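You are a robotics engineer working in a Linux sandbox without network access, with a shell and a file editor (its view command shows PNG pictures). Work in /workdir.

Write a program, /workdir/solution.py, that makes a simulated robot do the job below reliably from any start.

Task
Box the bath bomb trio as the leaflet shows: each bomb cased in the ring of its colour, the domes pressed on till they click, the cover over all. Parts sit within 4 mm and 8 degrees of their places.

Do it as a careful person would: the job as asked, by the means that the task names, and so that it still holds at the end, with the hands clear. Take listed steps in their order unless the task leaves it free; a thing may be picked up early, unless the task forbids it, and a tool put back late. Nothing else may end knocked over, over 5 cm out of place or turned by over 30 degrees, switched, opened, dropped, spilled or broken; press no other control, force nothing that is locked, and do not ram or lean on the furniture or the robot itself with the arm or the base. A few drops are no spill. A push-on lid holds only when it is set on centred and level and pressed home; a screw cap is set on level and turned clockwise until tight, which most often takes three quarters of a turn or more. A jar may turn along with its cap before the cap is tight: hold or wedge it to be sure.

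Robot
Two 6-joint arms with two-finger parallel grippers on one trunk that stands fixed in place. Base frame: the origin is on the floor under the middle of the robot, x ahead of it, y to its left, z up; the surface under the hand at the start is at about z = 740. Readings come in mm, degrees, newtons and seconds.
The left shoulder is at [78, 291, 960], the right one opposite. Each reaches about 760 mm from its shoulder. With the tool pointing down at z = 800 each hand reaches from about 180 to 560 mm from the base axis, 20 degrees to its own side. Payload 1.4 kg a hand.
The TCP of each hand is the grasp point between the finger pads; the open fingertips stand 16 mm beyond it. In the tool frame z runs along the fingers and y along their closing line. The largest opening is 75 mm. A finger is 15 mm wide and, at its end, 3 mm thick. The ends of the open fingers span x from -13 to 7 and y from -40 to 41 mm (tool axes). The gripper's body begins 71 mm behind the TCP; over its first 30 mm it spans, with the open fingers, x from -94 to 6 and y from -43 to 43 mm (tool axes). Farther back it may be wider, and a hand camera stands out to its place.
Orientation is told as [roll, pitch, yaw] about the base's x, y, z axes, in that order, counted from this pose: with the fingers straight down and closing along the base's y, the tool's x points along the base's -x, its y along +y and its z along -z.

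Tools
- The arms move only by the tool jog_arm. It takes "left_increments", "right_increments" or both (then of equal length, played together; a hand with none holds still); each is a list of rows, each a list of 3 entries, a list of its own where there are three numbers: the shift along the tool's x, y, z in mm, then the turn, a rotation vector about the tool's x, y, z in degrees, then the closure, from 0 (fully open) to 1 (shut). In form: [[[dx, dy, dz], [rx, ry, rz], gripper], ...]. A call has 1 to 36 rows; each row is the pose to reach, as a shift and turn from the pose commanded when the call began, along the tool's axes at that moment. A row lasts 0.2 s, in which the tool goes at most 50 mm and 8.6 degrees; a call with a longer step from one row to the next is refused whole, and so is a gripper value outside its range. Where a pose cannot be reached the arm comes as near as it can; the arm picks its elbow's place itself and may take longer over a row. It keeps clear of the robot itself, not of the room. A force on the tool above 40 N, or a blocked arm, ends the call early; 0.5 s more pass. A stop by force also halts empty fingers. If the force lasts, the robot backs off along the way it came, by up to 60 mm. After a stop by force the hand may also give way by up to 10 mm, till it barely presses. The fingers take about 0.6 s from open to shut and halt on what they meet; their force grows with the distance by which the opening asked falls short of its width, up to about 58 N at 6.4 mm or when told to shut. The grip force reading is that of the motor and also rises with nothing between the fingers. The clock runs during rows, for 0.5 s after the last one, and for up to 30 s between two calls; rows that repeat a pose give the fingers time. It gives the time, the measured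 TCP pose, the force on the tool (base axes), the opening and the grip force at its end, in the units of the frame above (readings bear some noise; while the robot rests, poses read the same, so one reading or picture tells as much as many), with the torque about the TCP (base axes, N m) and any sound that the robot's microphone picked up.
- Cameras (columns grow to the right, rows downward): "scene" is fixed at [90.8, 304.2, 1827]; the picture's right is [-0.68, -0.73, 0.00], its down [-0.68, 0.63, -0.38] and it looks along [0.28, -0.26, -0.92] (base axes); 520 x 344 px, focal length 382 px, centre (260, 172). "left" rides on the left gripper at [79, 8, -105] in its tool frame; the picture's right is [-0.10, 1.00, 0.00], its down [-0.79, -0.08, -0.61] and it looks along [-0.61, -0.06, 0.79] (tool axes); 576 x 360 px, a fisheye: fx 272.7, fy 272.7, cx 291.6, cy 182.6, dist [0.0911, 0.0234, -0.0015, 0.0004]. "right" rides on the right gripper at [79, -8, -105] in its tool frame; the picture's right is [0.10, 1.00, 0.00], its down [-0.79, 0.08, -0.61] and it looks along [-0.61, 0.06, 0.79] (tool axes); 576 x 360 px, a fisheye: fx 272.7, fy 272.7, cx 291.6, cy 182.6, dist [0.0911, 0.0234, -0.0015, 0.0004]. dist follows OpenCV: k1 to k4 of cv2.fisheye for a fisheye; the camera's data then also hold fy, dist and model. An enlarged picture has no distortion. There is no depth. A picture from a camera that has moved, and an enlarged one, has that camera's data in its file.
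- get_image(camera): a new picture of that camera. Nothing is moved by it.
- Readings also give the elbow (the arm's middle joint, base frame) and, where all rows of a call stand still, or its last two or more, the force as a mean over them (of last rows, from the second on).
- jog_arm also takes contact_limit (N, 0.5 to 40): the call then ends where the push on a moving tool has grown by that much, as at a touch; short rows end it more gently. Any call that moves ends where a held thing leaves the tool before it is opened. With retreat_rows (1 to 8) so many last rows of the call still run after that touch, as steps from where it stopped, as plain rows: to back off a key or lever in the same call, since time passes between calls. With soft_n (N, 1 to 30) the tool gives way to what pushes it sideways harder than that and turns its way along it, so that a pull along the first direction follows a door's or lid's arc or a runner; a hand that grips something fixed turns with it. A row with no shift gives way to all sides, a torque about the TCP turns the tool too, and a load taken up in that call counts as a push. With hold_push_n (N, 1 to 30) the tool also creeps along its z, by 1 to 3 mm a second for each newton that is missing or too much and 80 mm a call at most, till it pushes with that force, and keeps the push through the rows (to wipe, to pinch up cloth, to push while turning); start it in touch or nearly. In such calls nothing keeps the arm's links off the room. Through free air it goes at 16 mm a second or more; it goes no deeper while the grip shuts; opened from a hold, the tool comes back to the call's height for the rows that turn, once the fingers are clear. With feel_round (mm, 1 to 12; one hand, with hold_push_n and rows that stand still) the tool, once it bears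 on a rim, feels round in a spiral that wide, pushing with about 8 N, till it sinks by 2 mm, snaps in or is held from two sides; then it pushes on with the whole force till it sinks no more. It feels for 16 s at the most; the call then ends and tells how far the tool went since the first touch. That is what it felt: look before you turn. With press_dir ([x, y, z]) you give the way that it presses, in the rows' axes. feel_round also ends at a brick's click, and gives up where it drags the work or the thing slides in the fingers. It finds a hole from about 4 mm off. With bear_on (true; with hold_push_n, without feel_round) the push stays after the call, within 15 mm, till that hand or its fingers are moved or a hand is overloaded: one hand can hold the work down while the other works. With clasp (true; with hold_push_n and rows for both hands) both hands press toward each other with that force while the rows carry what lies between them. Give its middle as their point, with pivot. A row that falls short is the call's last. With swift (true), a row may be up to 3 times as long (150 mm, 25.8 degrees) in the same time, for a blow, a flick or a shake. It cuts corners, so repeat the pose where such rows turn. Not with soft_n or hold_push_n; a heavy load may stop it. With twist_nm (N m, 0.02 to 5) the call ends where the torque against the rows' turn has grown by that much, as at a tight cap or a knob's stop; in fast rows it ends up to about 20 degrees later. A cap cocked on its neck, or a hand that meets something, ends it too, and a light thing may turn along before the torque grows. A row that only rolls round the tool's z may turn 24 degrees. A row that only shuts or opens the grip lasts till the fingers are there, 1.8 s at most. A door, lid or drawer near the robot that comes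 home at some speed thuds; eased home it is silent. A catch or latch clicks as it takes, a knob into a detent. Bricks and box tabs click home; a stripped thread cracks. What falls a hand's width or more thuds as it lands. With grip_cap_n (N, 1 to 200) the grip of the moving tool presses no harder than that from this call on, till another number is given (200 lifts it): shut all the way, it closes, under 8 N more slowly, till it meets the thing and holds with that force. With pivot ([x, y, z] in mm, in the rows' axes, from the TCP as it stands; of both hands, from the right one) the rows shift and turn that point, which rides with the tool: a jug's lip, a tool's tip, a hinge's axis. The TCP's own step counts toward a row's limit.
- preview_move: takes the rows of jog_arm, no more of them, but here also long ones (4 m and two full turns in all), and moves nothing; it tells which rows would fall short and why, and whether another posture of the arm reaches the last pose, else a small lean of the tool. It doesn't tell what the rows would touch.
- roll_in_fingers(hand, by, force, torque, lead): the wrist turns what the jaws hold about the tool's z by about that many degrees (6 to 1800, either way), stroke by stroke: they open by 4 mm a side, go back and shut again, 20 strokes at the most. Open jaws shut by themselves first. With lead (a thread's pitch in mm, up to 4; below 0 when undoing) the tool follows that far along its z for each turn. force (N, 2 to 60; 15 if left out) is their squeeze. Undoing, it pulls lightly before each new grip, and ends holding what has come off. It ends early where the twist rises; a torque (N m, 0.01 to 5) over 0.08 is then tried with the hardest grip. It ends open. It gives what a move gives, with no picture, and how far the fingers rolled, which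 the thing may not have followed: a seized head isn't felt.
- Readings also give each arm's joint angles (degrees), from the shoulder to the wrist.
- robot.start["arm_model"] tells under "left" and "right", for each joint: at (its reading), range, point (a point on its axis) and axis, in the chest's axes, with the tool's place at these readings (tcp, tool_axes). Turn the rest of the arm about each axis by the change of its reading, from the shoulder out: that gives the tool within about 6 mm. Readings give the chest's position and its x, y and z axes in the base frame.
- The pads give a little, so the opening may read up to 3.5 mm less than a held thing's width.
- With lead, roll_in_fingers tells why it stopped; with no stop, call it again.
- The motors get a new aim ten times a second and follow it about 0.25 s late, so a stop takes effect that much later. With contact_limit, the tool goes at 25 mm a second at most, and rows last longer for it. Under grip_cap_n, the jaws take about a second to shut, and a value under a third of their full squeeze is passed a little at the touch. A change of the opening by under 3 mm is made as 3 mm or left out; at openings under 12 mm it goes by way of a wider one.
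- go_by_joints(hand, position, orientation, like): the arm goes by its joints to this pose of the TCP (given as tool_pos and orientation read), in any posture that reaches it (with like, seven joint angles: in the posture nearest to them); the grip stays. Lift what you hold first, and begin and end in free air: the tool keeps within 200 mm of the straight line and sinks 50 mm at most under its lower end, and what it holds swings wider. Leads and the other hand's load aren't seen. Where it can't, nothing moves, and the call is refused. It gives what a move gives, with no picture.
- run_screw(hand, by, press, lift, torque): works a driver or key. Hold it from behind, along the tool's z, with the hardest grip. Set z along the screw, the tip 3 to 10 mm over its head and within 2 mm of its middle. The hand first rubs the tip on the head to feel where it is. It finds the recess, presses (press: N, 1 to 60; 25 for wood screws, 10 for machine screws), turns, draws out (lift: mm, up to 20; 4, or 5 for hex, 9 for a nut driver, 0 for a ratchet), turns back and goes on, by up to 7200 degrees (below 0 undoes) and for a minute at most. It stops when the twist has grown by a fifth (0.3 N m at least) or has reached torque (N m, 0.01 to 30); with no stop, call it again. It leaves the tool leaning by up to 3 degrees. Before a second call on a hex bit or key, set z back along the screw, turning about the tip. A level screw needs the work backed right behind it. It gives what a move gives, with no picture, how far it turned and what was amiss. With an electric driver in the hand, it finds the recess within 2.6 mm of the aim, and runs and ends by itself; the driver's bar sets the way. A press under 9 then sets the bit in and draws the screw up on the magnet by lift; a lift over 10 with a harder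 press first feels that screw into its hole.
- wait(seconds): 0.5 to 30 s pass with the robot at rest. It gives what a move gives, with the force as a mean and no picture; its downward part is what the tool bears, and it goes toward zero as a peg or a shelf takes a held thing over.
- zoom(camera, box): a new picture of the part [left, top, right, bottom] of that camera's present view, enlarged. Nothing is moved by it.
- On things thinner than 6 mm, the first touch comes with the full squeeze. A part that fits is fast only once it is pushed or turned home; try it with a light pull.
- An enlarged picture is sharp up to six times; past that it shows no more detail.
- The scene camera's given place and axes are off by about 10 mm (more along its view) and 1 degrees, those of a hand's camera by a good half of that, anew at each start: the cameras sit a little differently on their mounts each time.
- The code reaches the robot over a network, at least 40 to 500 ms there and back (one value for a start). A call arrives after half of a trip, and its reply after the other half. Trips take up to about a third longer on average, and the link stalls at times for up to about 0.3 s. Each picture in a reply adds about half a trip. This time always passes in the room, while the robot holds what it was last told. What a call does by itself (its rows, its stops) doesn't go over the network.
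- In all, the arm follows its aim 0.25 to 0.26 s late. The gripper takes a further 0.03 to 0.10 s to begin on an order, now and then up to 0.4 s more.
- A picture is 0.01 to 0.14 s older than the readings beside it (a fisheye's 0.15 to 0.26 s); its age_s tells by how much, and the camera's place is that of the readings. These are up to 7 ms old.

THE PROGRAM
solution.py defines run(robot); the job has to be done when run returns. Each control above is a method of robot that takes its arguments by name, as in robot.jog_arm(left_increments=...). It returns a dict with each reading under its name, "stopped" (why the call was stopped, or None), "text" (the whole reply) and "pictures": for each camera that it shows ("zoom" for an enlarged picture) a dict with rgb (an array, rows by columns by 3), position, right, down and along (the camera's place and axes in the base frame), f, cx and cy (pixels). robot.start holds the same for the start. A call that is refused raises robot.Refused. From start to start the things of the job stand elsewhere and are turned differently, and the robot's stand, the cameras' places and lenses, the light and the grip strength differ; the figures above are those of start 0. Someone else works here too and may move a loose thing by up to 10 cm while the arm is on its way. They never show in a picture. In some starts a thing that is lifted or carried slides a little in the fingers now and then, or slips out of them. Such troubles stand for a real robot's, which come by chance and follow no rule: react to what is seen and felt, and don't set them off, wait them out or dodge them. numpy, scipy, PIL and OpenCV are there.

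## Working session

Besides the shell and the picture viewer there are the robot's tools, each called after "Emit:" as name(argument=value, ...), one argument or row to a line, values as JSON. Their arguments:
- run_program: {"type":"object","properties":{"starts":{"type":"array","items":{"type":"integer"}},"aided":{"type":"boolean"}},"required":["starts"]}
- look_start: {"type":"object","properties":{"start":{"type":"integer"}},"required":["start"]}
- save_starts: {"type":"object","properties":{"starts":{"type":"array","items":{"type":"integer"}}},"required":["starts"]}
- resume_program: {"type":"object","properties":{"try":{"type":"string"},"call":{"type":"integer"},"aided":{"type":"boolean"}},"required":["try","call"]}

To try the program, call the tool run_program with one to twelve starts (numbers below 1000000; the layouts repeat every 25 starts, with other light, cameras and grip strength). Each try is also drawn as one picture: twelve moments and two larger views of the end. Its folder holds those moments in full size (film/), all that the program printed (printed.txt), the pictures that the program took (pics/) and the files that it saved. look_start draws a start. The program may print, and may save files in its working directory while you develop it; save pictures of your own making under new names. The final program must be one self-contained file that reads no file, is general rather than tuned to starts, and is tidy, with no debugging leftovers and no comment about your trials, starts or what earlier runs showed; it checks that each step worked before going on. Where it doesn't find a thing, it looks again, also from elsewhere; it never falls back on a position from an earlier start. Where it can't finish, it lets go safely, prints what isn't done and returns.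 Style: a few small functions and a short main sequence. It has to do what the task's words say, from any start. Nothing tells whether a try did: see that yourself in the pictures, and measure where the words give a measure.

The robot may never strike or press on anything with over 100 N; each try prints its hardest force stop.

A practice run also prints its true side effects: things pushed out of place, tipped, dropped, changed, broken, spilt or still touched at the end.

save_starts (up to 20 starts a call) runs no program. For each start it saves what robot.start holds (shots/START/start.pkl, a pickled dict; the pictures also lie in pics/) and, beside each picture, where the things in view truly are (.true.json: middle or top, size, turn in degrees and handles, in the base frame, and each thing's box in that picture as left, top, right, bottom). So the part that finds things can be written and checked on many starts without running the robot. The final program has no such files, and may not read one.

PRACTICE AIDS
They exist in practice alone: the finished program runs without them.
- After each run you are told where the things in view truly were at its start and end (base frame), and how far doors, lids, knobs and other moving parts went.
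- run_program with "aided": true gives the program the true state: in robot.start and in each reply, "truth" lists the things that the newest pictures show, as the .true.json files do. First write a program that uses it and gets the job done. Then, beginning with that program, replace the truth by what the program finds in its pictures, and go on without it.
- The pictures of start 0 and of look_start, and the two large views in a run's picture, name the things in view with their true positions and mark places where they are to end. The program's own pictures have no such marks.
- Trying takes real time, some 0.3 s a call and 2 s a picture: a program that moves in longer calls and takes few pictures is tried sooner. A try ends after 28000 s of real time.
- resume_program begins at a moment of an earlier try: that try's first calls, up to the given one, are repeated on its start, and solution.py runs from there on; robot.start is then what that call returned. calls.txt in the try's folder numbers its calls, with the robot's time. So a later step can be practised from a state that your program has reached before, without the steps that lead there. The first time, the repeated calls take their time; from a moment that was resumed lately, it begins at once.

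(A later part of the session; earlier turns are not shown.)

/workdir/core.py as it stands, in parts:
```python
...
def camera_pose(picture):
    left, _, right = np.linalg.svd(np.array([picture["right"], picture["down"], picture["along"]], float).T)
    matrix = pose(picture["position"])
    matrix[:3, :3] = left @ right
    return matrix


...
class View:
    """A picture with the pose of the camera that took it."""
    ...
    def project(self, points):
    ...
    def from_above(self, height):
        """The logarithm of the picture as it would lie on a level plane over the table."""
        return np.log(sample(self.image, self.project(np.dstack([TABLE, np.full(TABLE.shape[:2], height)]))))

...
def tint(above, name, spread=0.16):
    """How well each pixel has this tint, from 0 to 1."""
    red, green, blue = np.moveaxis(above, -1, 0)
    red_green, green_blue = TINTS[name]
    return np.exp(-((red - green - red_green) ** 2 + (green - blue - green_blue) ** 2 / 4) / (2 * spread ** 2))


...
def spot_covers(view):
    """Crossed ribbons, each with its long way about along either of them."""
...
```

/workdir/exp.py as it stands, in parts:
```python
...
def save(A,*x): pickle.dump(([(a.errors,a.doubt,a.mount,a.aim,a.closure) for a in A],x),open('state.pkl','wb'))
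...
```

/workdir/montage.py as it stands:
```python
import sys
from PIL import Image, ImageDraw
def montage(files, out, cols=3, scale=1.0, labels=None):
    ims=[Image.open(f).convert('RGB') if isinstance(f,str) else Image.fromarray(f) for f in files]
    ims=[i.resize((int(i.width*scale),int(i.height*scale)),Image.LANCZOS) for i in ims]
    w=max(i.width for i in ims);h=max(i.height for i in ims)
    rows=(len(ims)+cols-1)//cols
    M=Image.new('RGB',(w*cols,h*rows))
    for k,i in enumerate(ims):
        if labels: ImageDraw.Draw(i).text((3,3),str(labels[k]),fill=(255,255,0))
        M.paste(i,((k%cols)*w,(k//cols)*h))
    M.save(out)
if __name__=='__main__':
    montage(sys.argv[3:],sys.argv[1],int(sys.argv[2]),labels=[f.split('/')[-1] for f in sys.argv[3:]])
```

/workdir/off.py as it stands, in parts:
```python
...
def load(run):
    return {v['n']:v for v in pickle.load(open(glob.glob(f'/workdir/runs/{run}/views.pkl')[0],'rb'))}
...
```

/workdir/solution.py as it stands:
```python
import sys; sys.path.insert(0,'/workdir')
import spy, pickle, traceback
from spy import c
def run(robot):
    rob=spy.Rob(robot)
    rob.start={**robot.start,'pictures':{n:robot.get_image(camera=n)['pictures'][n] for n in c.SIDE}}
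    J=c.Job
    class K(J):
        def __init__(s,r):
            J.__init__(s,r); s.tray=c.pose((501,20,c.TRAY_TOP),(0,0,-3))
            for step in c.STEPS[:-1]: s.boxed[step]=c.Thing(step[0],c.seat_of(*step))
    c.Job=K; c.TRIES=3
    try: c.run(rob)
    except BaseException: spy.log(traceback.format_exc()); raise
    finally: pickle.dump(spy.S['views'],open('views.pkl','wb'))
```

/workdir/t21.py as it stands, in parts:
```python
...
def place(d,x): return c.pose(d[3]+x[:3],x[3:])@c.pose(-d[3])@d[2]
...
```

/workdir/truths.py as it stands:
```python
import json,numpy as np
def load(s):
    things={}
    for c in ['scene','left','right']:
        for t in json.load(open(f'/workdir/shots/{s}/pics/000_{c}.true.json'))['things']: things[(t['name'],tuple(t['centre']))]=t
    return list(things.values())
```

```bash
cd /workdir && awk '$1>=1640' runs/041_start224/log.txt | grep -v "iden_cup\|iden_dome\|settle" | cut -c1-150 | tail -50
```

```text
1653    125 iden_cover 0.06 (432.2 -11.3 750.2|-0.0 -0.9|-4.2) d(1.0 -34.8 -1.8)  T(788, -299, 782) t0 y85
1653    126 iden_cover 0.07 (510.4 22.2 748.6|-1.2 1.6|-3.3) d(9.3 2.7 -3.4)  T(788, -299, 782) t0 y85
1653    127 iden_cover 0.03 (553.3 -10.1 745.6|0.1 -0.7|-1.6) d(-14.2 -27.3 -6.4)  T(788, -299, 782) t0 y85
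1653    128 iden_purplebomb 0.02 (528.0 58.3 764.2|0.0 0.0) d(-4.0 -3.7 -3.8)  T(500, 21, 778) t3 rel(-1.1 0.9)
1668    139 iden_cover 0.05 (440.8 5.5 732.8|-1.6 1.6|-3.9) d(8.6 -17.7 -19.2)  T(788, -299, 782) t0 y85
1668    140 iden_cover 0.07 (515.7 11.1 746.1|0.1 -0.1|-3.6) d(15.1 -8.1 -5.9)  T(788, -299, 782) t0 y85
1668    141 iden_cover 0.04 (570.3 12.3 755.7|-1.5 -0.1|-2.3) d(1.6 -4.1 3.7)  T(788, -299, 782) t0 y85
1668    142 iden_greenbomb 0.00 (585.2 43.2 764.6|0.0 0.0) d(-2.8 -4.8 -3.4)  T(569, 16, 778) t12 rel(68.1 -0.4)
1668    143 iden_cover 0.20 (807.2 -305.9 744.0|9.6 1.6|2.7) d(25.0 -4.1 -2.0)  T(788, -299, 782) t0 y85
1668    144 iden_cover 0.84 (786.6 -302.5 740.2|0.7 -0.4|85.1) d(1.1 -4.8 -5.8)  T(788, -299, 782) t0 y85
1668    145 iden_cover 0.12 (768.4 -329.2 749.3|2.9 3.6|-12.5) d(-6.6 -27.8 3.3)  T(788, -299, 782) t0 y85
1668    146 iden_cover 0.11 (788.6 -321.0 727.4|2.0 -0.1|25.3) d(-1.2 -18.2 -18.6)  T(788, -299, 782) t0 y85
1668    147 iden_cover 0.84 (786.7 -302.5 740.2|0.7 -0.4|85.0) d(2.7 -4.2 -5.8)  T(788, -299, 782) t0 y85
1668    148 iden_cover 0.48 (804.8 -270.6 723.5|1.1 -0.5|121.7) d(20.6 -34.8 -22.5)  T(788, -299, 782) t0 y85
1668  LOOSE dom[538  73] cov[ 787 -302]
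1668  PLAN r r726 lean65 swing-5 c38.8 w71 -> r r510 lean65 swing-60 c39.6 w71 RELAY (570.0 -300.0 746.0|0.0 0.0|-150.0)
1692    155 meas_cover 0.85 (783.4 -303.3 730.8|-0.5 0.1|-94.8) d(1.2 -3.1 -9.5)  T(788, -299, 782) t0 y85
1695    156 meas_cover 1.00 (784.5 -302.1 730.3|0.6 -0.0|-94.5) d(-1.3 1.0 -0.6)  T(788, -299, 782) t0 y85
1705    157 meas_cover 1.00 (783.9 -302.6 729.6|1.1 -0.1|-94.8) d(0.5 -0.5 -0.7)  T(788, -298, 782) t0 y85
1710      MOVE r to [ 1. 68. 51. -7. 94.  2.] by [ 0.  -3.4 -0.1  3.5  0.   0. ] off [-0.   0.8 -0.5  1.5  0.1  0. ] [ -4.  -0. -10.]
1710    158 meas_cover 1.00 (777.3 -302.0 749.4|3.2 -0.0|-94.6) d(-0.3 -0.8 -0.1) op71.0 T(782, -298, 801) t2 y85
1724   release at (81.9 -315.6 -24.8|0.9 -0.0)
1729  PLAN r r506 lean25 swing30 c1.2 w20 -> r r544 lean25 swing-38 c2.5 w20 
1738    159 meas_cover 0.87 (564.7 -307.1 744.2|0.7 -0.3|30.7) d(-5.3 -5.7 5.0)  T(566, -301, 788) t0 y31
1741    160 meas_cover 0.88 (564.2 -306.7 743.6|0.8 -0.2|30.8) d(-0.2 0.5 -0.6)  T(566, -301, 788) t0 y31
1749    161 meas_cover 0.81 (564.0 -306.3 743.2|0.5 -0.3|30.9) d(0.0 0.5 -0.4)  T(566, -301, 788) t0 y31
1755    162 meas_cover 0.81 (561.2 -306.7 770.0|1.8 -0.3|30.8) d(0.2 0.3 -0.7) op19.8 T(562, -301, 815) t1 y30
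1768    163 meas_cover 0.84 (497.8 18.4 821.5|0.4 0.6|-2.9) d(0.3 -0.2 0.2) op19.8 T(501, 17, 866) t1 y-3 rel(0.2 -3.0)
1768    164 read_tray 0.91 (496.0 21.3 761.5|0.5 0.3|-2.7) d(-5.1 1.0 -2.5)  T(501, 20, 755) t0 y-3
1772    165 meas_cover 0.82 (496.5 17.6 804.7|1.0 0.9|-2.8) d(-0.1 0.1 -0.0) op19.8 T(497, 18, 848) t1 y-3 rel(-3.9 -2.2)
1772    166 read_tray 0.97 (499.9 19.7 762.8|0.5 0.2|-3.0) d(-1.0 -0.4 -1.2)  T(501, 20, 755) t0 y-3
1776    167 meas_cover 0.83 (497.4 17.6 776.3|0.8 0.6|-3.1) d(-0.2 -0.0 0.2) op19.8 T(499, 17, 819) t1 y-3 rel(-1.8 -3.1)
1776    168 read_tray 0.97 (499.5 20.3 763.9|0.4 -0.2|-2.9) d(-1.5 0.2 -0.1)  T(501, 20, 755) t0 y-3
1779    169 meas_cover 0.83 (498.3 18.2 763.6|0.5 0.2|-3.0) d(0.5 0.1 -0.1) op19.8 T(499, 18, 806) t0 y-3 rel(-1.9 -2.1)
1779    170 read_tray 0.44 (500.6 20.1 764.0|0.2 0.1|-2.9) d(-0.4 0.0 0.0)  T(501, 20, 755) t0 y-3
1795    171 meas_cover 0.83 (503.4 22.7 767.1|-0.7 -0.5|-2.9) d(-0.1 -0.1 0.1) op19.8 T(503, 21, 810) t1 y-3 rel(1.9 1.1)
1795    172 read_tray 0.98 (500.3 20.7 763.8|0.2 0.3|-2.8) d(-0.8 0.7 -0.2)  T(501, 20, 755) t0 y-3
1802    173 meas_cover 0.83 (501.1 21.0 766.3|-0.1 -0.5|-3.0) d(0.0 0.0 -0.1) op19.8 T(501, 20, 809) t1 y-3 rel(0.0 0.0)
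1802    174 read_tray 0.80 (501.1 20.1 763.7|0.2 0.4|-3.0) d(0.1 0.2 -0.3)  T(501, 20, 755) t0 y-3
1802   over [ 0.5  0.6  2.4 -0.2]
1807   sunk [-1.2 -0.9 -5.1 -0.2] True
1807   ENTER cover True
1807    175 meas_cover 0.84 (500.1 19.4 758.9|-0.2 -0.1|-3.1) d(0.7 -0.0 0.1) op19.8 T(500, 19, 802) t1 y-3 rel(-0.9 -1.1)
1807    176 read_tray 0.46 (500.4 19.5 763.7|0.3 0.1|-3.0) d(-0.6 -0.5 -0.3)  T(501, 20, 755) t0 y-3
1811   release at (0.1 1.0 -13.0|-0.0 0.2)
1817    177 meas_cover 0.88 (500.4 21.1 751.9|0.3 -0.1|-2.9) d(-0.8 0.1 -2.1)  T(501, 20, 794) t0 y-3 rel(0.0 0.0)
1817    178 read_tray 0.38 (500.8 20.2 763.8|0.3 -0.1|-3.0) d(-0.2 0.1 -0.2)  T(501, 20, 755) t0 y-3
1817  SEAT cover (-0.2 0.7 -0.1|0.1 -0.3|0.0) True
```

View /workdir/runs/041_start224/film.png

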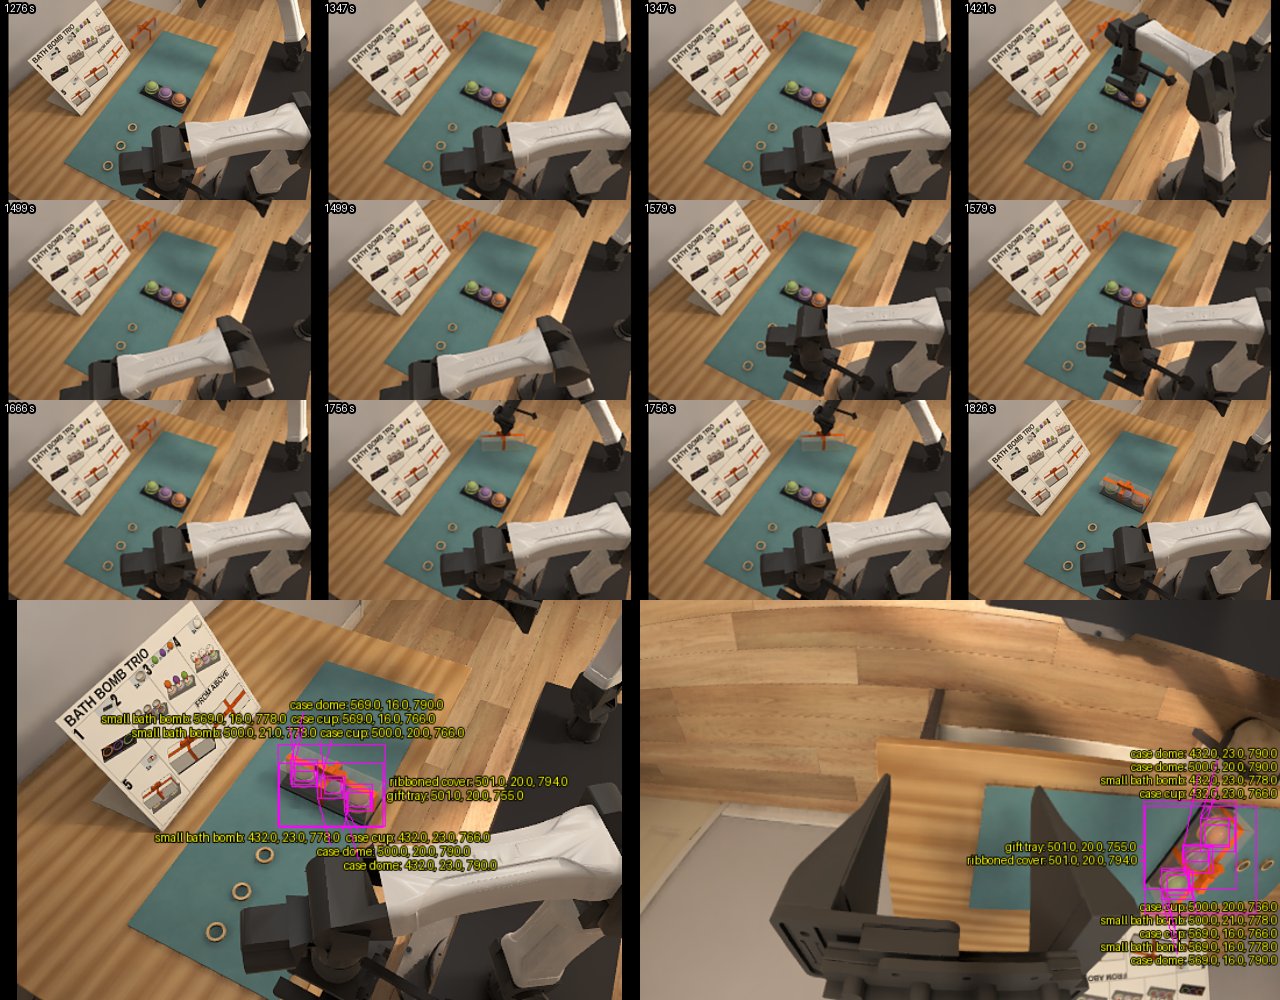

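```bash
cd /workdir && awk '/iden_dome/ && $4>0.55' runs/041_start224/log.txt | cut -c1-140; cp core.py solution.py; cp core.py old/core_run042.py; diff solution.py old/core_run038.py
```

```text
1653    130 iden_dome 0.68 (458.1 67.0 747.3|4.4 5.3) d(-14.3 -25.6 1.3)  T(432, 23, 790) t0 rel(-69.1 -0.6)
1653    132 iden_dome 0.65 (538.4 72.7 739.4|7.0 4.6) d(-13.2 -21.9 -6.6)  T(569, 16, 790) t0 rel(68.1 -0.4)
1668    150 iden_dome 0.64 (509.6 41.3 759.0|0.9 4.3) d(-13.3 -34.3 13.0)  T(500, 20, 790) t0 rel(-1.0 -0.1)
1668    152 iden_dome 0.69 (593.3 57.6 741.6|4.0 5.4) d(-11.1 -20.1 -4.4)  T(569, 16, 790) t0 rel(68.1 -0.4)
1668    154 iden_dome 0.72 (441.7 62.6 744.6|2.3 6.8) d(-4.0 -13.0 -1.4)  T(432, 23, 790) t0 rel(-69.1 -0.6)
134c134
< TABLE = grid(np.arange(130.0, 870, 2), np.arange(-700.0, 700, 2))    # the places that are searched
---
> TABLE = grid(np.arange(130.0, 800, 2), np.arange(-700.0, 700, 2))    # the places that are searched
359d358
<     """The ribbon's edges: on the walls that face the eye, and on the top where the eye is above that."""
366c365
<     return [(edge, RIBBON) for edge in edges if eye[2] > 72 or edge[:, 0, 2].min() < 61]
---
>     return [(edge, RIBBON) for edge in edges]
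495c494
<     """Crossed ribbons, each with its long way about along either of them."""
---
>     """Crossed ribbons, each with its long way along either of them."""
506c505
<         yield [Thing("cover", pose((*TABLE[cell], MAT), (0, 0, yaw + turn))) for turn in (0, 90, -20, 20, 70, 110)]
---
>         yield [Thing("cover", pose((*TABLE[cell], MAT), (0, 0, yaw + turn))) for turn in (0, 90)]
959c958
<         """Note the unknown things that the hand's camera shows. Lost ones may be far off, or on the tray."""
---
>         """Note the things that the hand's camera shows and that aren't known yet. Lost ones may be on the tray."""
961c960
<         radius = (1.7 if lost else 1.3) * (view.eye[2] - MAT)
---
>         radius = 1.3 * (view.eye[2] - MAT)
1073c1072
<         for arm, turn, lean in product(self.arms, kind.widths, range(-20, 80, 5)):
---
>         for arm, turn, lean in product(self.arms, kind.widths, range(-20, 60, 5)):
```

Emit:
run_program(
  starts=[300,302,305,308,311,313,314,318,319,320,323,324],
  aided=false,
)

```text
start 300: the program ran to its end; ended at 834 s after 577 calls; force stops 0; side effects: none; picture: runs/042_start300/film.png
truly, at the start (base frame, mm): gift tray middle [363.0, -28.0, 755.0], turned -154.0 degrees; case cup middle [295.0, 159.0, 760.0], turned 153.0 degrees; small bath bomb middle [576.0, 327.0, 762.0], turned 104.0 degrees; case cup middle [345.0, 434.0, 757.0], turned 153.0 degrees; small bath bomb middle [444.0, 347.0, 768.0], turned 59.0 degrees; case cup middle [309.0, 319.0, 760.0], turned 38.0 degrees; small bath bomb middle [399.0, 180.0, 772.0], turned -90.0 degrees; ribboned cover middle [552.0, -366.0, 788.0], turned -170.0 degrees; case dome middle [327.0, -163.0, 762.0], turned 105.0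 degrees; case dome middle [307.0, -260.0, 762.0], turned 80.0 degrees; case dome middle [352.0, -363.0, 762.0], turned 115.0 degrees; bath bomb board middle [399.0, -10.0, 747.0], turned -90.0 degrees
truly, at the end (base frame, mm): gift tray middle [361.0, -29.0, 755.0], turned -154.0 degrees; case cup middle [422.0, 0.0, 766.0], turned 129.0 degrees; small bath bomb middle [422.0, -1.0, 778.0], turned 81.0 degrees; case cup middle [299.0, -59.0, 766.0], turned 11.0 degrees; small bath bomb middle [359.0, -30.0, 778.0], turned 34.0 degrees; case cup middle [360.0, -29.0, 766.0], turned -3.0 degrees; small bath bomb middle [299.0, -59.0, 778.0], turned -90.0 degrees; ribboned cover middle [361.0, -29.0, 794.0], turned -154.0 degrees; case dome middle [422.0, 0.0, 790.0], turned 117.0 degrees; case dome middle [360.0, -29.0, 790.0], turned 87.0 degrees; case dome middle [299.0, -59.0, 790.0], turned 173.0 degrees

start 302: the program ran to its end; ended at 1050 s after 631 calls; force stops 0; side effects: none; picture: runs/042_start302/film.png
truly, at the start (base frame, mm): gift tray middle [541.0, -5.0, 755.0], turned 88.0 degrees; case cup middle [418.0, 27.0, 760.0], turned 97.0 degrees; small bath bomb middle [401.0, 295.0, 768.0], turned 116.0 degrees; case cup middle [431.0, 394.0, 760.0], turned -4.0 degrees; small bath bomb middle [518.0, 443.0, 762.0], turned -114.0 degrees; case cup middle [564.0, 332.0, 760.0], turned -166.0 degrees; small bath bomb middle [450.0, 143.0, 768.0], turned 108.0 degrees; ribboned cover middle [645.0, -320.0, 788.0], turned -2.0 degrees; case dome middle [555.0, -178.0, 762.0], turned 53.0 degrees; case dome middle [409.0, -298.0, 762.0], turned 145.0 degrees; case dome middle [580.0, -430.0, 762.0], turned 116.0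 degrees; bath bomb board middle [499.0, -15.0, 747.0], turned -89.0 degrees
truly, at the end (base frame, mm): gift tray middle [540.0, -5.0, 755.0], turned 88.0 degrees; case cup middle [537.0, -74.0, 766.0], turned 85.0 degrees; small bath bomb middle [537.0, -73.0, 778.0], turned 59.0 degrees; case cup middle [541.0, 64.0, 766.0], turned -90.0 degrees; small bath bomb middle [540.0, -6.0, 778.0], turned 172.0 degrees; case cup middle [540.0, -5.0, 766.0], turned 127.0 degrees; small bath bomb middle [542.0, 65.0, 778.0], turned 73.0 degrees; ribboned cover middle [540.0, -5.0, 794.0], turned 88.0 degrees; case dome middle [537.0, -74.0, 790.0], turned 95.0 degrees; case dome middle [540.0, -5.0, 790.0], turned -153.0 degrees; case dome middle [541.0, 64.0, 790.0], turned 167.0 degrees

start 305: the program ran to its end; ended at 1234 s after 739 calls; force stops 0; side effects: none; picture: runs/042_start305/film.png
truly, at the start (base frame, mm): gift tray middle [539.0, -88.0, 755.0], turned -90.0 degrees; case cup middle [447.0, -182.0, 760.0], turned -144.0 degrees; small bath bomb middle [573.0, 268.0, 768.0], turned -141.0 degrees; case cup middle [679.0, 249.0, 754.0], turned -167.0 degrees; small bath bomb middle [394.0, 298.0, 768.0], turned 24.0 degrees; case cup middle [486.0, 401.0, 754.0], turned -55.0 degrees; small bath bomb middle [445.0, 16.0, 768.0], turned -170.0 degrees; ribboned cover middle [629.0, -433.0, 788.0], turned -72.0 degrees; case dome middle [473.0, -278.0, 762.0], turned -90.0 degrees; case dome middle [395.0, -366.0, 762.0], turned -131.0 degrees; case dome middle [446.0, -463.0, 762.0], turned -76.0 degrees; bath bomb board middle [489.0, -88.0, 747.0], turned -90.0 degrees
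truly, at the end (base frame, mm): gift tray middle [538.0, -89.0, 755.0], turned -90.0 degrees; case cup middle [538.0, -22.0, 766.0], turned -130.0 degrees; small bath bomb middle [538.0, -21.0, 778.0], turned 173.0 degrees; case cup middle [537.0, -89.0, 766.0], turned 174.0 degrees; small bath bomb middle [537.0, -90.0, 778.0], turned -5.0 degrees; case cup middle [536.0, -157.0, 766.0], turned -93.0 degrees; small bath bomb middle [536.0, -158.0, 778.0], turned -149.0 degrees; ribboned cover middle [538.0, -89.0, 794.0], turned -90.0 degrees; case dome middle [538.0, -22.0, 790.0], turned -33.0 degrees; case dome middle [537.0, -89.0, 790.0], turned -51.0 degrees; case dome middle [536.0, -157.0, 790.0], turned 9.0 degrees

start 308: the program ran to its end; ended at 847 s after 567 calls; force stops 0; side effects: none; picture: runs/042_start308/film.png
truly, at the start (base frame, mm): gift tray middle [343.0, 85.0, 755.0], turned 178.0 degrees; case cup middle [543.0, 200.0, 760.0], turned -79.0 degrees; small bath bomb middle [361.0, 357.0, 768.0], turned -47.0 degrees; case cup middle [453.0, 362.0, 760.0], turned -150.0 degrees; small bath bomb middle [408.0, 509.0, 768.0], turned -11.0 degrees; case cup middle [322.0, 494.0, 760.0], turned 70.0 degrees; small bath bomb middle [361.0, 177.0, 768.0], turned 138.0 degrees; ribboned cover middle [490.0, -192.0, 788.0], turned -91.0 degrees; case dome middle [530.0, 20.0, 762.0], turned -82.0 degrees; case dome middle [318.0, -173.0, 762.0], turned -99.0 degrees; case dome middle [313.0, -283.0, 762.0], turned 179.0 degrees
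truly, at the end (base frame, mm): gift tray middle [341.0, 86.0, 755.0], turned 178.0 degrees; case cup middle [408.0, 83.0, 766.0], turned -101.0 degrees; small bath bomb middle [407.0, 84.0, 778.0], turned -93.0 degrees; case cup middle [339.0, 86.0, 766.0], turned 176.0 degrees; small bath bomb middle [339.0, 86.0, 778.0], turned -83.0 degrees; case cup middle [272.0, 88.0, 766.0], turned 14.0 degrees; small bath bomb middle [272.0, 89.0, 778.0], turned 123.0 degrees; ribboned cover middle [340.0, 85.0, 794.0], turned 178.0 degrees; case dome middle [408.0, 83.0, 790.0], turned -70.0 degrees; case dome middle [339.0, 86.0, 790.0], turned -61.0 degrees; case dome middle [272.0, 88.0, 790.0], turned -92.0 degrees

start 311: the program ran to its end; ended at 1074 s after 633 calls; force stops 0; side effects: none; picture: runs/042_start311/film.png
truly, at the start (base frame, mm): gift tray middle [485.0, 70.0, 755.0], turned 11.0 degrees; case cup middle [614.0, 239.0, 760.0], turned 115.0 degrees; small bath bomb middle [553.0, 364.0, 768.0], turned -50.0 degrees; case cup middle [414.0, 422.0, 760.0], turned 36.0 degrees; small bath bomb middle [679.0, 327.0, 762.0], turned -39.0 degrees; case cup middle [522.0, 481.0, 757.0], turned -45.0 degrees; small bath bomb middle [686.0, 127.0, 762.0], turned -100.0 degrees; ribboned cover middle [644.0, -298.0, 788.0], turned 5.0 degrees; case dome middle [429.0, -116.0, 762.0], turned -67.0 degrees; case dome middle [393.0, -292.0, 762.0], turned -110.0 degrees; case dome middle [447.0, -383.0, 762.0], turned -168.0 degrees
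truly, at the end (base frame, mm): gift tray middle [484.0, 70.0, 755.0], turned 11.0 degrees; case cup middle [416.0, 57.0, 766.0], turned 85.0 degrees; small bath bomb middle [415.0, 58.0, 778.0], turned -80.0 degrees; case cup middle [483.0, 70.0, 766.0], turned 1.0 degrees; small bath bomb middle [482.0, 70.0, 778.0], turned -62.0 degrees; case cup middle [550.0, 83.0, 766.0], turned -92.0 degrees; small bath bomb middle [549.0, 83.0, 778.0], turned -93.0 degrees; ribboned cover middle [484.0, 70.0, 794.0], turned 11.0 degrees; case dome middle [416.0, 57.0, 790.0], turned -30.0 degrees; case dome middle [483.0, 70.0, 790.0], turned -69.0 degrees; case dome middle [550.0, 83.0, 790.0], turned -101.0 degrees
dome, orange ring: the dome isn't seen where it should be

start 313: the program ran to its end; ended at 986 s after 622 calls; force stops 0; side effects: none; picture: runs/042_start313/film.png
truly, at the start (base frame, mm): gift tray middle [460.0, 52.0, 755.0], turned 121.0 degrees; case cup middle [597.0, 214.0, 760.0], turned -95.0 degrees; small bath bomb middle [426.0, 290.0, 768.0], turned 133.0 degrees; case cup middle [634.0, 319.0, 760.0], turned -85.0 degrees; small bath bomb middle [596.0, 422.0, 768.0], turned 54.0 degrees; case cup middle [682.0, 470.0, 757.0], turned -13.0 degrees; small bath bomb middle [504.0, 235.0, 772.0], turned -91.0 degrees; ribboned cover middle [666.0, -304.0, 788.0], turned -162.0 degrees; case dome middle [406.0, -136.0, 762.0], turned 109.0 degrees; case dome middle [387.0, -234.0, 762.0], turned -97.0 degrees; case dome middle [440.0, -398.0, 760.0], turned 71.0 degrees; bath bomb board middle [501.0, 45.0, 747.0], turned -91.0 degrees
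truly, at the end (base frame, mm): gift tray middle [459.0, 52.0, 755.0], turned 121.0 degrees; case cup middle [493.0, -5.0, 766.0], turned -122.0 degrees; small bath bomb middle [493.0, -4.0, 778.0], turned 92.0 degrees; case cup middle [458.0, 52.0, 766.0], turned -119.0 degrees; small bath bomb middle [457.0, 53.0, 778.0], turned 7.0 degrees; case cup middle [423.0, 110.0, 766.0], turned -41.0 degrees; small bath bomb middle [423.0, 110.0, 778.0], turned -104.0 degrees; ribboned cover middle [458.0, 52.0, 794.0], turned -59.0 degrees; case dome middle [493.0, -5.0, 790.0], turned 125.0 degrees; case dome middle [458.0, 52.0, 790.0], turned -19.0 degrees; case dome middle [423.0, 110.0, 790.0], turned -179.0 degrees

start 314: the program ran to its end; ended at 1140 s after 616 calls; force stops 0; side effects: none; picture: runs/042_start314/film.png
truly, at the start (base frame, mm): gift tray middle [457.0, 58.0, 755.0], turned 35.0 degrees; case cup middle [521.0, 257.0, 760.0], turned 180.0 degrees; small bath bomb middle [466.0, 486.0, 762.0], turned 135.0 degrees; case cup middle [610.0, 501.0, 754.0], turned 19.0 degrees; small bath bomb middle [348.0, 357.0, 768.0], turned 27.0 degrees; case cup middle [627.0, 290.0, 757.0], turned 131.0 degrees; small bath bomb middle [380.0, 215.0, 768.0], turned -46.0 degrees; ribboned cover middle [553.0, -223.0, 788.0], turned 73.0 degrees; case dome middle [389.0, -97.0, 762.0], turned -109.0 degrees; case dome middle [343.0, -336.0, 762.0], turned 92.0 degrees; case dome middle [455.0, -380.0, 762.0], turned 175.0 degrees; bath bomb board middle [447.0, 35.0, 747.0], turned -91.0 degrees
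truly, at the end (base frame, mm): gift tray middle [456.0, 59.0, 755.0], turned 35.0 degrees; case cup middle [399.0, 20.0, 766.0], turned 147.0 degrees; small bath bomb middle [398.0, 20.0, 778.0], turned 117.0 degrees; case cup middle [510.0, 98.0, 766.0], turned 5.0 degrees; small bath bomb middle [455.0, 58.0, 778.0], turned 19.0 degrees; case cup middle [455.0, 59.0, 766.0], turned 129.0 degrees; small bath bomb middle [510.0, 97.0, 778.0], turned -41.0 degrees; ribboned cover middle [456.0, 59.0, 794.0], turned 35.0 degrees; case dome middle [399.0, 20.0, 790.0], turned -98.0 degrees; case dome middle [455.0, 59.0, 790.0], turned 142.0 degrees; case dome middle [510.0, 98.0, 790.0], turned -67.0 degrees

start 318: the program ran to its end; ended at 850 s after 622 calls; force stops 0; side effects: none; picture: runs/042_start318/film.png
truly, at the start (base frame, mm): gift tray middle [501.0, -78.0, 755.0], turned -108.0 degrees; case cup middle [629.0, 110.0, 760.0], turned -64.0 degrees; small bath bomb middle [621.0, 403.0, 762.0], turned -80.0 degrees; case cup middle [637.0, 201.0, 760.0], turned 43.0 degrees; small bath bomb middle [485.0, 241.0, 768.0], turned -172.0 degrees; case cup middle [712.0, 342.0, 760.0], turned -98.0 degrees; small bath bomb middle [496.0, 159.0, 768.0], turned -1.0 degrees; ribboned cover middle [652.0, -334.0, 788.0], turned -90.0 degrees; case dome middle [471.0, -263.0, 762.0], turned -7.0 degrees; case dome middle [461.0, -411.0, 762.0], turned 110.0 degrees; case dome middle [552.0, -390.0, 762.0], turned 5.0 degrees; bath bomb board middle [556.0, -49.0, 747.0], turned -90.0 degrees
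truly, at the end (base frame, mm): gift tray middle [500.0, -79.0, 755.0], turned -108.0 degrees; case cup middle [520.0, -15.0, 766.0], turned -80.0 degrees; small bath bomb middle [520.0, -16.0, 778.0], turned -154.0 degrees; case cup middle [499.0, -78.0, 766.0], turned -22.0 degrees; small bath bomb middle [498.0, -79.0, 778.0], turned 125.0 degrees; case cup middle [477.0, -144.0, 766.0], turned -109.0 degrees; small bath bomb middle [477.0, -143.0, 778.0], turned -14.0 degrees; ribboned cover middle [499.0, -79.0, 794.0], turned -108.0 degrees; case dome middle [520.0, -15.0, 790.0], turned 20.0 degrees; case dome middle [477.0, -144.0, 790.0], turned 178.0 degrees; case dome middle [499.0, -78.0, 790.0], turned 43.0 degrees

start 319: the program ran to its end; ended at 859 s after 617 calls; force stops 0; side effects: none; picture: runs/042_start319/film.png
truly, at the start (base frame, mm): gift tray middle [499.0, -35.0, 755.0], turned -90.0 degrees; case cup middle [536.0, 138.0, 760.0], turned -173.0 degrees; small bath bomb middle [531.0, 295.0, 768.0], turned 54.0 degrees; case cup middle [362.0, 327.0, 760.0], turned 149.0 degrees; small bath bomb middle [526.0, 454.0, 762.0], turned 99.0 degrees; case cup middle [630.0, 303.0, 754.0], turned 133.0 degrees; small bath bomb middle [411.0, 82.0, 768.0], turned -173.0 degrees; ribboned cover middle [583.0, -390.0, 788.0], turned -130.0 degrees; case dome middle [373.0, -25.0, 762.0], turned 29.0 degrees; case dome middle [409.0, -326.0, 762.0], turned -66.0 degrees; case dome middle [370.0, -429.0, 762.0], turned -83.0 degrees; bath bomb board middle [449.0, -35.0, 747.0], turned -90.0 degrees
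truly, at the end (base frame, mm): gift tray middle [497.0, -35.0, 755.0], turned -90.0 degrees; case cup middle [496.0, 34.0, 766.0], turned 175.0 degrees; small bath bomb middle [497.0, 35.0, 778.0], turned -1.0 degrees; case cup middle [495.0, -104.0, 766.0], turned 121.0 degrees; small bath bomb middle [495.0, -35.0, 778.0], turned 30.0 degrees; case cup middle [496.0, -35.0, 766.0], turned 63.0 degrees; small bath bomb middle [495.0, -104.0, 778.0], turned -171.0 degrees; ribboned cover middle [496.0, -35.0, 794.0], turned -90.0 degrees; case dome middle [496.0, 34.0, 790.0], turned 14.0 degrees; case dome middle [496.0, -35.0, 790.0], turned 2.0 degrees; case dome middle [495.0, -104.0, 790.0], turned 12.0 degrees

start 320: the program ran to its end; ended at 1108 s after 758 calls; force stops 0; side effects: none; picture: runs/042_start320/film.png
truly, at the start (base frame, mm): gift tray middle [376.0, -105.0, 755.0], turned -90.0 degrees; case cup middle [220.0, -18.0, 760.0], turned -116.0 degrees; small bath bomb middle [249.0, 260.0, 768.0], turned 173.0 degrees; case cup middle [525.0, 257.0, 754.0], turned 148.0 degrees; small bath bomb middle [253.0, 131.0, 768.0], turned 68.0 degrees; case cup middle [475.0, 172.0, 760.0], turned -91.0 degrees; small bath bomb middle [294.0, 32.0, 768.0], turned -9.0 degrees; ribboned cover middle [452.0, -498.0, 788.0], turned 65.0 degrees; case dome middle [249.0, -130.0, 762.0], turned 32.0 degrees; case dome middle [309.0, -355.0, 762.0], turned 98.0 degrees; case dome middle [201.0, -573.0, 756.0], turned -2.0 degrees; bath bomb board middle [326.0, -105.0, 747.0], turned -90.0 degrees; bath bomb leaflet middle [659.0, -130.0, 873.0], turned -75.0 degrees
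truly, at the end (base frame, mm): gift tray middle [375.0, -105.0, 755.0], turned -90.0 degrees; case cup middle [374.0, -36.0, 766.0], turned -54.0 degrees; small bath bomb middle [374.0, -36.0, 778.0], turned 177.0 degrees; case cup middle [374.0, -173.0, 766.0], turned 97.0 degrees; small bath bomb middle [373.0, -104.0, 778.0], turned 78.0 degrees; case cup middle [374.0, -104.0, 766.0], turned -125.0 degrees; small bath bomb middle [374.0, -173.0, 778.0], turned 26.0 degrees; ribboned cover middle [375.0, -104.0, 794.0], turned 90.0 degrees; case dome middle [374.0, -36.0, 790.0], turned 36.0 degrees; case dome middle [374.0, -104.0, 790.0], turned -156.0 degrees; case dome middle [374.0, -173.0, 790.0], turned 92.0 degrees; bath bomb board middle [326.0, -105.0, 747.0], turned -90.0 degrees
cup, orange ring: the hand doesn't get to the cup
cup, orange ring: the left arm fell short

start 323: the program ran to its end; ended at 1079 s after 670 calls; force stops 0; side effects: none; picture: runs/042_start323/film.png
truly, at the start (base frame, mm): gift tray middle [434.0, 66.0, 755.0], turned 173.0 degrees; case cup middle [565.0, 269.0, 760.0], turned -13.0 degrees; small bath bomb middle [359.0, 416.0, 768.0], turned -46.0 degrees; case cup middle [536.0, 378.0, 760.0], turned -67.0 degrees; small bath bomb middle [335.0, 327.0, 768.0], turned -75.0 degrees; case cup middle [562.0, 475.0, 760.0], turned 116.0 degrees; small bath bomb middle [412.0, 232.0, 768.0], turned -42.0 degrees; ribboned cover middle [626.0, -219.0, 787.0], turned -155.0 degrees; case dome middle [448.0, -56.0, 762.0], turned -10.0 degrees; case dome middle [368.0, -329.0, 762.0], turned -52.0 degrees; case dome middle [485.0, -378.0, 756.0], turned 123.0 degrees; bath bomb board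 middle [449.0, 90.0, 747.0], turned -90.0 degrees
truly, at the end (base frame, mm): gift tray middle [433.0, 66.0, 755.0], turned 173.0 degrees; case cup middle [499.0, 59.0, 766.0], turned -46.0 degrees; small bath bomb middle [498.0, 59.0, 778.0], turned -99.0 degrees; case cup middle [431.0, 66.0, 766.0], turned -95.0 degrees; small bath bomb middle [431.0, 67.0, 778.0], turned -113.0 degrees; case cup middle [364.0, 74.0, 766.0], turned 75.0 degrees; small bath bomb middle [363.0, 75.0, 778.0], turned -64.0 degrees; ribboned cover middle [432.0, 66.0, 794.0], turned 173.0 degrees; case dome middle [499.0, 59.0, 790.0], turned 4.0 degrees; case dome middle [431.0, 66.0, 790.0], turned -31.0 degrees; case dome middle [364.0, 74.0, 790.0], turned 157.0 degrees

start 324: the program ran to its end; ended at 8369 s after 5984 calls; force stops 0; side effects: none; picture: runs/042_start324/film.png
truly, at the start (base frame, mm): gift tray middle [502.0, 20.0, 755.0], turned -3.0 degrees; case cup middle [608.0, 130.0, 760.0], turned -66.0 degrees; small bath bomb middle [449.0, 411.0, 768.0], turned 16.0 degrees; case cup middle [627.0, 292.0, 760.0], turned -85.0 degrees; small bath bomb middle [464.0, 336.0, 768.0], turned 29.0 degrees; case cup middle [683.0, 389.0, 760.0], turned -120.0 degrees; small bath bomb middle [533.0, 134.0, 768.0], turned -172.0 degrees; ribboned cover middle [710.0, -311.0, 788.0], turned 102.0 degrees; case dome middle [688.0, -134.0, 762.0], turned -81.0 degrees; case dome middle [489.0, -242.0, 762.0], turned 170.0 degrees; case dome middle [528.0, -375.0, 762.0], turned 157.0 degrees
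truly, at the end (base frame, mm): gift tray middle [501.0, 20.0, 755.0], turned -3.0 degrees; case cup middle [431.0, 24.0, 766.0], turned 0.0 degrees; small bath bomb middle [431.0, 24.0, 778.0], turned -37.0 degrees; case cup middle [499.0, 20.0, 766.0], turned -119.0 degrees; small bath bomb middle [499.0, 21.0, 778.0], turned -12.0 degrees; case cup middle [568.0, 17.0, 766.0], turned -162.0 degrees; small bath bomb middle [568.0, 17.0, 778.0], turned -169.0 degrees; ribboned cover middle [710.0, -311.0, 787.0], turned 102.0 degrees; case dome middle [499.0, 20.0, 790.0], turned -83.0 degrees; case dome middle [431.0, 24.0, 790.0], turned -177.0 degrees; case dome middle [568.0, 17.0, 790.0], turned -162.0 degrees
cup, orange ring: the cup isn't seen where it should be
dome, green ring: the dome isn't seen where it should be
cover, purple ring: no cover is found
cover, purple ring: no cover is found
cover, purple ring: no cover is found
cover, purple ring: no cover is found
cover, purple ring: no cover is found
cover, purple ring: no cover is found
cover, purple ring: no cover is found
cover, purple ring: no cover is found
Not done: cover (purple ring)
```

```bash
cd /workdir && ls runs/042_start324/pics | grep -c png; ls runs/042_start324/pics | grep "right.png" | sort -n | head -60 | tr '\n' ' '; grep -c . runs/042_start324/calls.txt; awk '{print $4}' runs/042_start324/calls.txt | sort | uniq -c
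```

```text
3784
000_right.png 033_right.png 037_right.png 040_right.png 044_right.png 045_right.png 050_right.png 051_right.png 055_right.png 058_right.png 062_right.png 065_right.png 101_right.png 106_right.png 109_right.png 115_right.png 145_right.png 148_right.png 153_right.png 156_right.png 159_right.png 218_right.png 228_right.png 238_right.png 250_right.png 321_right.png 329_right.png 340_right.png 343_right.png 353_right.png 415_right.png 427_right.png 444_right.png 458_right.png 461_right.png 465_right.png 468_right.png 471_right.png 474_right.png 517_right.png 566_right.png 600_right.png 625_right.png 634_right.png 645_right.png 648_right.png 658_right.png 667_right.png 793_right.png 796_right.png 801_right.png 804_right.png 806_right.png 808_right.png 811_right.png 813_right.png 815_right.png 920_right.png 931_right.png 944_right.png 5984
    713 get_image
     63 go_by_joints
   2140 jog_arm
   3068 zoom
```

View /workdir/runs/042_start324/film.png

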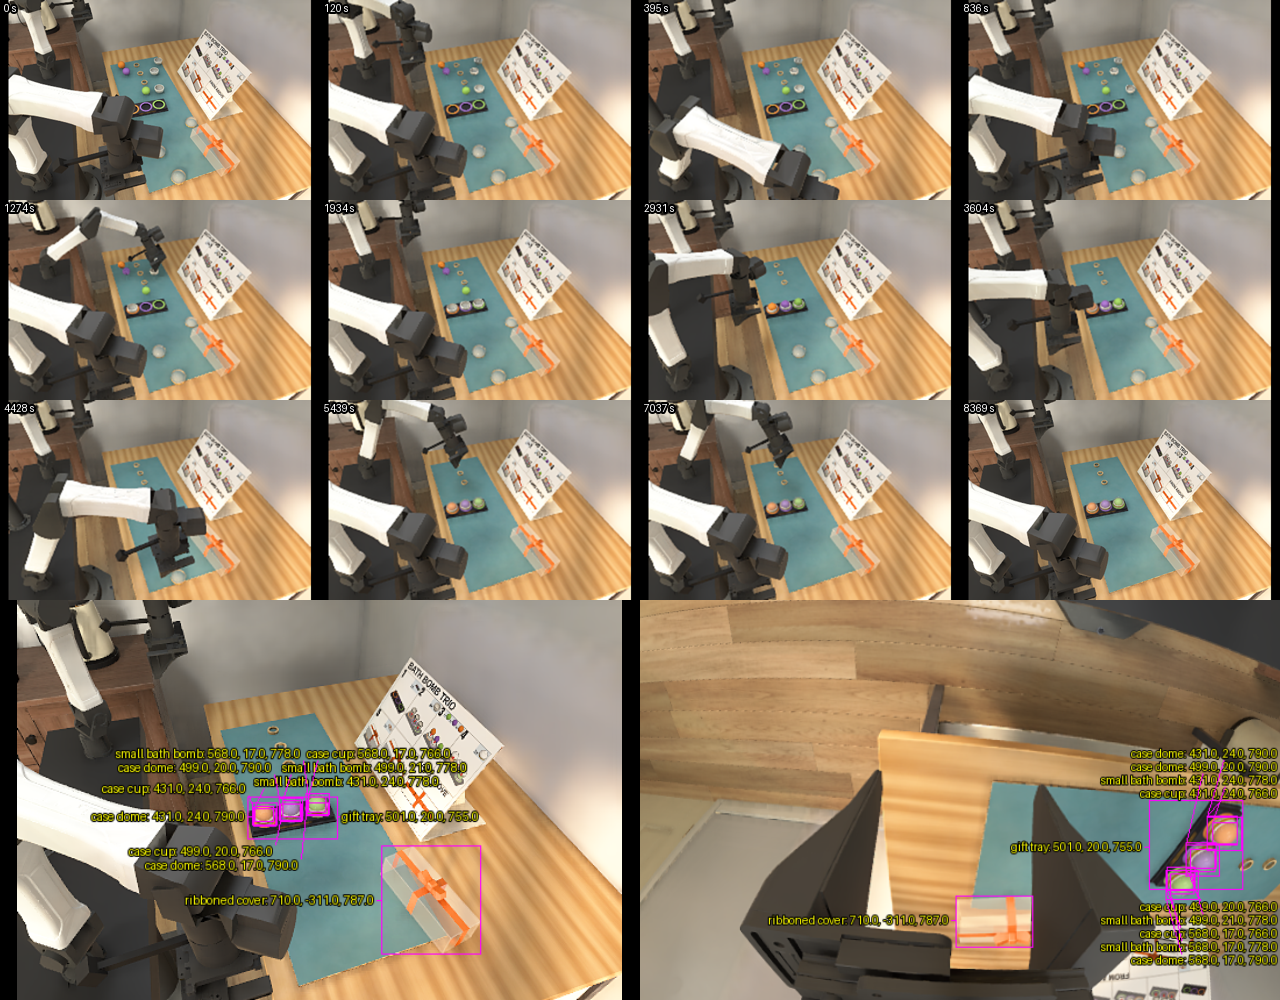

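```bash
cd /workdir && cat > t63.py <<'E'
import json,glob,numpy as np,cv2,core as c,sys
from PIL import Image
from montage import montage
def pic(f):
    d=json.load(open(f)); d['rgb']=np.array(Image.open(f.replace('.json','.png')).convert('RGB')); return d
if __name__=='__main__':
    ims=[];L=[]
    for n in (33,37,40,44,101,106,109,115,145,148,153,156):
        d=pic(f'runs/042_start324/pics/{n:03d}_right.json'); v=c.View(d,c.camera_pose(d))
        ab=v.from_above(c.MAT+62); t=c.tint(ab,'ribbon',0.2)
        i,j=(710-130)//2,(700-311)//2
        crop=np.nan_to_num(np.exp(ab[i-70:i+70,j-80:j+80])-8).clip(0,255).astype(np.uint8)
        tt=(np.nan_to_num(t[i-70:i+70,j-80:j+80])*255).astype(np.uint8)
        ims.append(np.hstack([crop,np.dstack([tt]*3)])[::-1]); L.append(n)
        print(n,np.round(d['position']),[g[0].place[:2,3] for g in c.spot_covers(v)])
    montage(ims,'v/a.png',cols=3,scale=1.3,labels=L)
E
python3 t63.py
```

```text
33 [ 187. -407. 1099.] []
37 [ 331. -428. 1085.] []
40 [ 309. -147. 1087.] []
44 [ 187. -137. 1099.] []
101 [ 178. -414. 1090.] []
106 [ 326. -436. 1078.] []
109 [ 304. -154. 1083.] []
115 [ 179. -143. 1093.] []
145 [ 384. -437. 1045.] []
148 [ 254. -285. 1077.] []
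153 [ 246. -557. 1060.] []
156 [ 362. -174. 1036.] []
```

View /workdir/v/a.png

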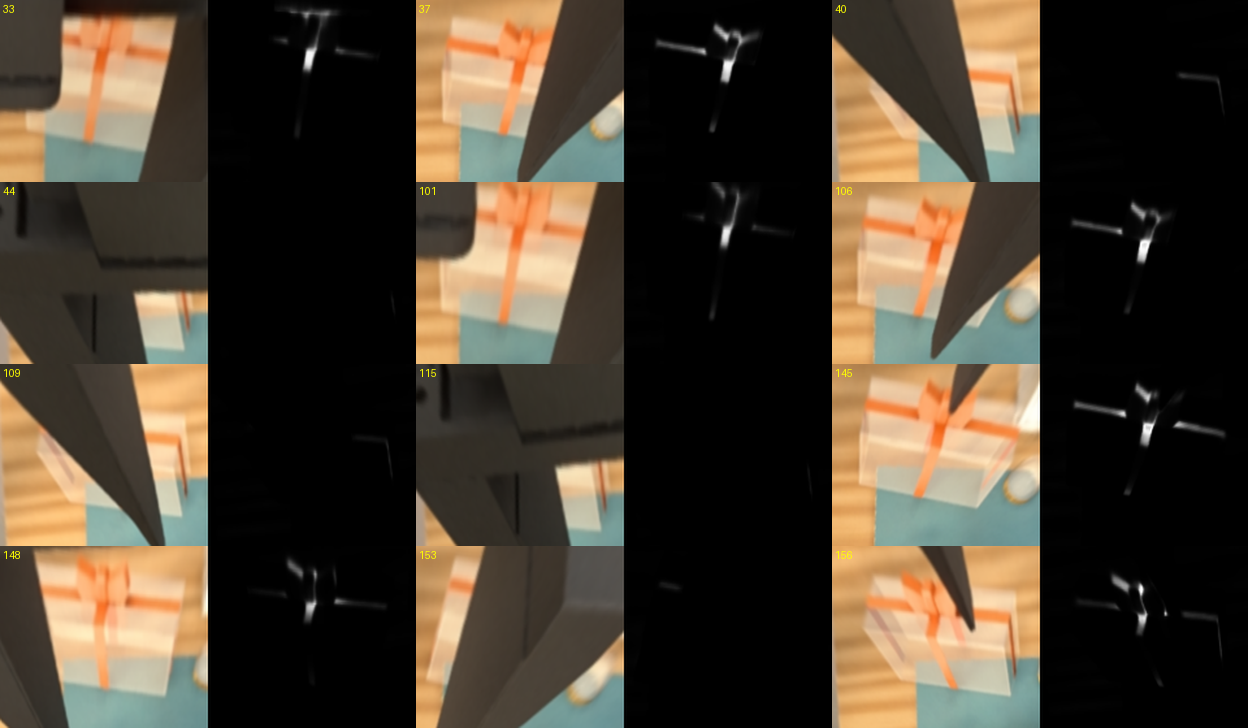

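```bash
cd /workdir && python3 - <<'E'
from t63 import *
d=pic('runs/042_start324/pics/145_right.json'); v=c.View(d,c.camera_pose(d))
p=v.project([(710,-311,808)])[0].astype(int); print(p)
im=d['rgb'][max(p[1]-60,0):p[1]+60,p[0]-90:p[0]+90]
Image.fromarray(im).resize((im.shape[1]*5,im.shape[0]*5),0).save('v/b.png')
from scipy.cluster.vq import kmeans2
cen,lab=kmeans2(im.reshape(-1,3).astype(float),14,seed=1,minit='++')
for k,x in enumerate(cen): l=np.log(x+8); print(x.round(),(lab==k).sum(),round(l[0]-l[1],2),round(l[1]-l[2],2))
E
```

```text
[361 144]
[135. 167. 157.] 2784 -0.2 0.06
[182. 134.  82.] 897 0.29 0.46
[245. 176. 115.] 1460 0.32 0.4
[243. 208. 168.] 2459 0.15 0.2
[119. 153. 147.] 2096 -0.24 0.04
[247. 152.  89.] 478 0.47 0.5
[199. 191. 167.] 2734 0.04 0.13
[254. 250. 236.] 1066 0.02 0.06
[83. 66. 52.] 784 0.21 0.21
[206. 156. 101.] 1166 0.26 0.41
[240. 123.  54.] 674 0.64 0.76
[222. 165. 104.] 1491 0.28 0.44
[199. 146.  88.] 1193 0.3 0.47
[232. 189. 147.] 2318 0.2 0.24
```

```bash
cd /workdir && stat -c '%y %n' runs/042_*/printed.txt | cut -c12-19,36-70 | sort; nproc; cat > t64.py <<'E'
"""collect the right hand's wide lookout pictures before the cover is touched, as plan views"""
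import glob,pickle,numpy as np,core as c
from t63 import pic
from truths import load
COV={}
for d in glob.glob('shots/*'):
    s=int(d.split('/')[1]); COV[s%25]=[t for t in load(s) if 'cover' in t['name']][0]
S=[]
for r in sorted(glob.glob('runs/03[2-8]_*')+glob.glob('runs/042_*')):
    s=int(r.split('start')[1]); F=sorted(glob.glob(r+'/pics/*_right.json')+glob.glob(r+'/pics/*_left.json'),key=lambda f:int(f.split('/')[-1].split('_')[0]))
    n=0
    for f in F:
        k=int(f.split('/')[-1].split('_')[0])
        if 0<k<200:
            import json
            d=json.load(open(f))
            if d['position'][2]>1020: S.append((r.split('/')[1],f,COV[s%25]['centre'],COV[s%25]['yaw']))
pickle.dump(S,open('ribbon_set.pkl','wb')); print(len(S),len({s[0] for s in S}))
E
python3 t64.py
```

```text
00:52:55 runs/042_start324/printed.txt
20:55:47 runs/042_start308/printed.txt
20:55:47 runs/042_start323/printed.txt
20:56:15 runs/042_start318/printed.txt
20:56:19 runs/042_start305/printed.txt
20:56:21 runs/042_start300/printed.txt
20:56:21 runs/042_start313/printed.txt
20:56:55 runs/042_start319/printed.txt
20:56:56 runs/042_start314/printed.txt
20:56:57 runs/042_start302/printed.txt
21:01:54 runs/042_start320/printed.txt
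21:11:19 runs/042_start311/printed.txt
2
1477 66
```

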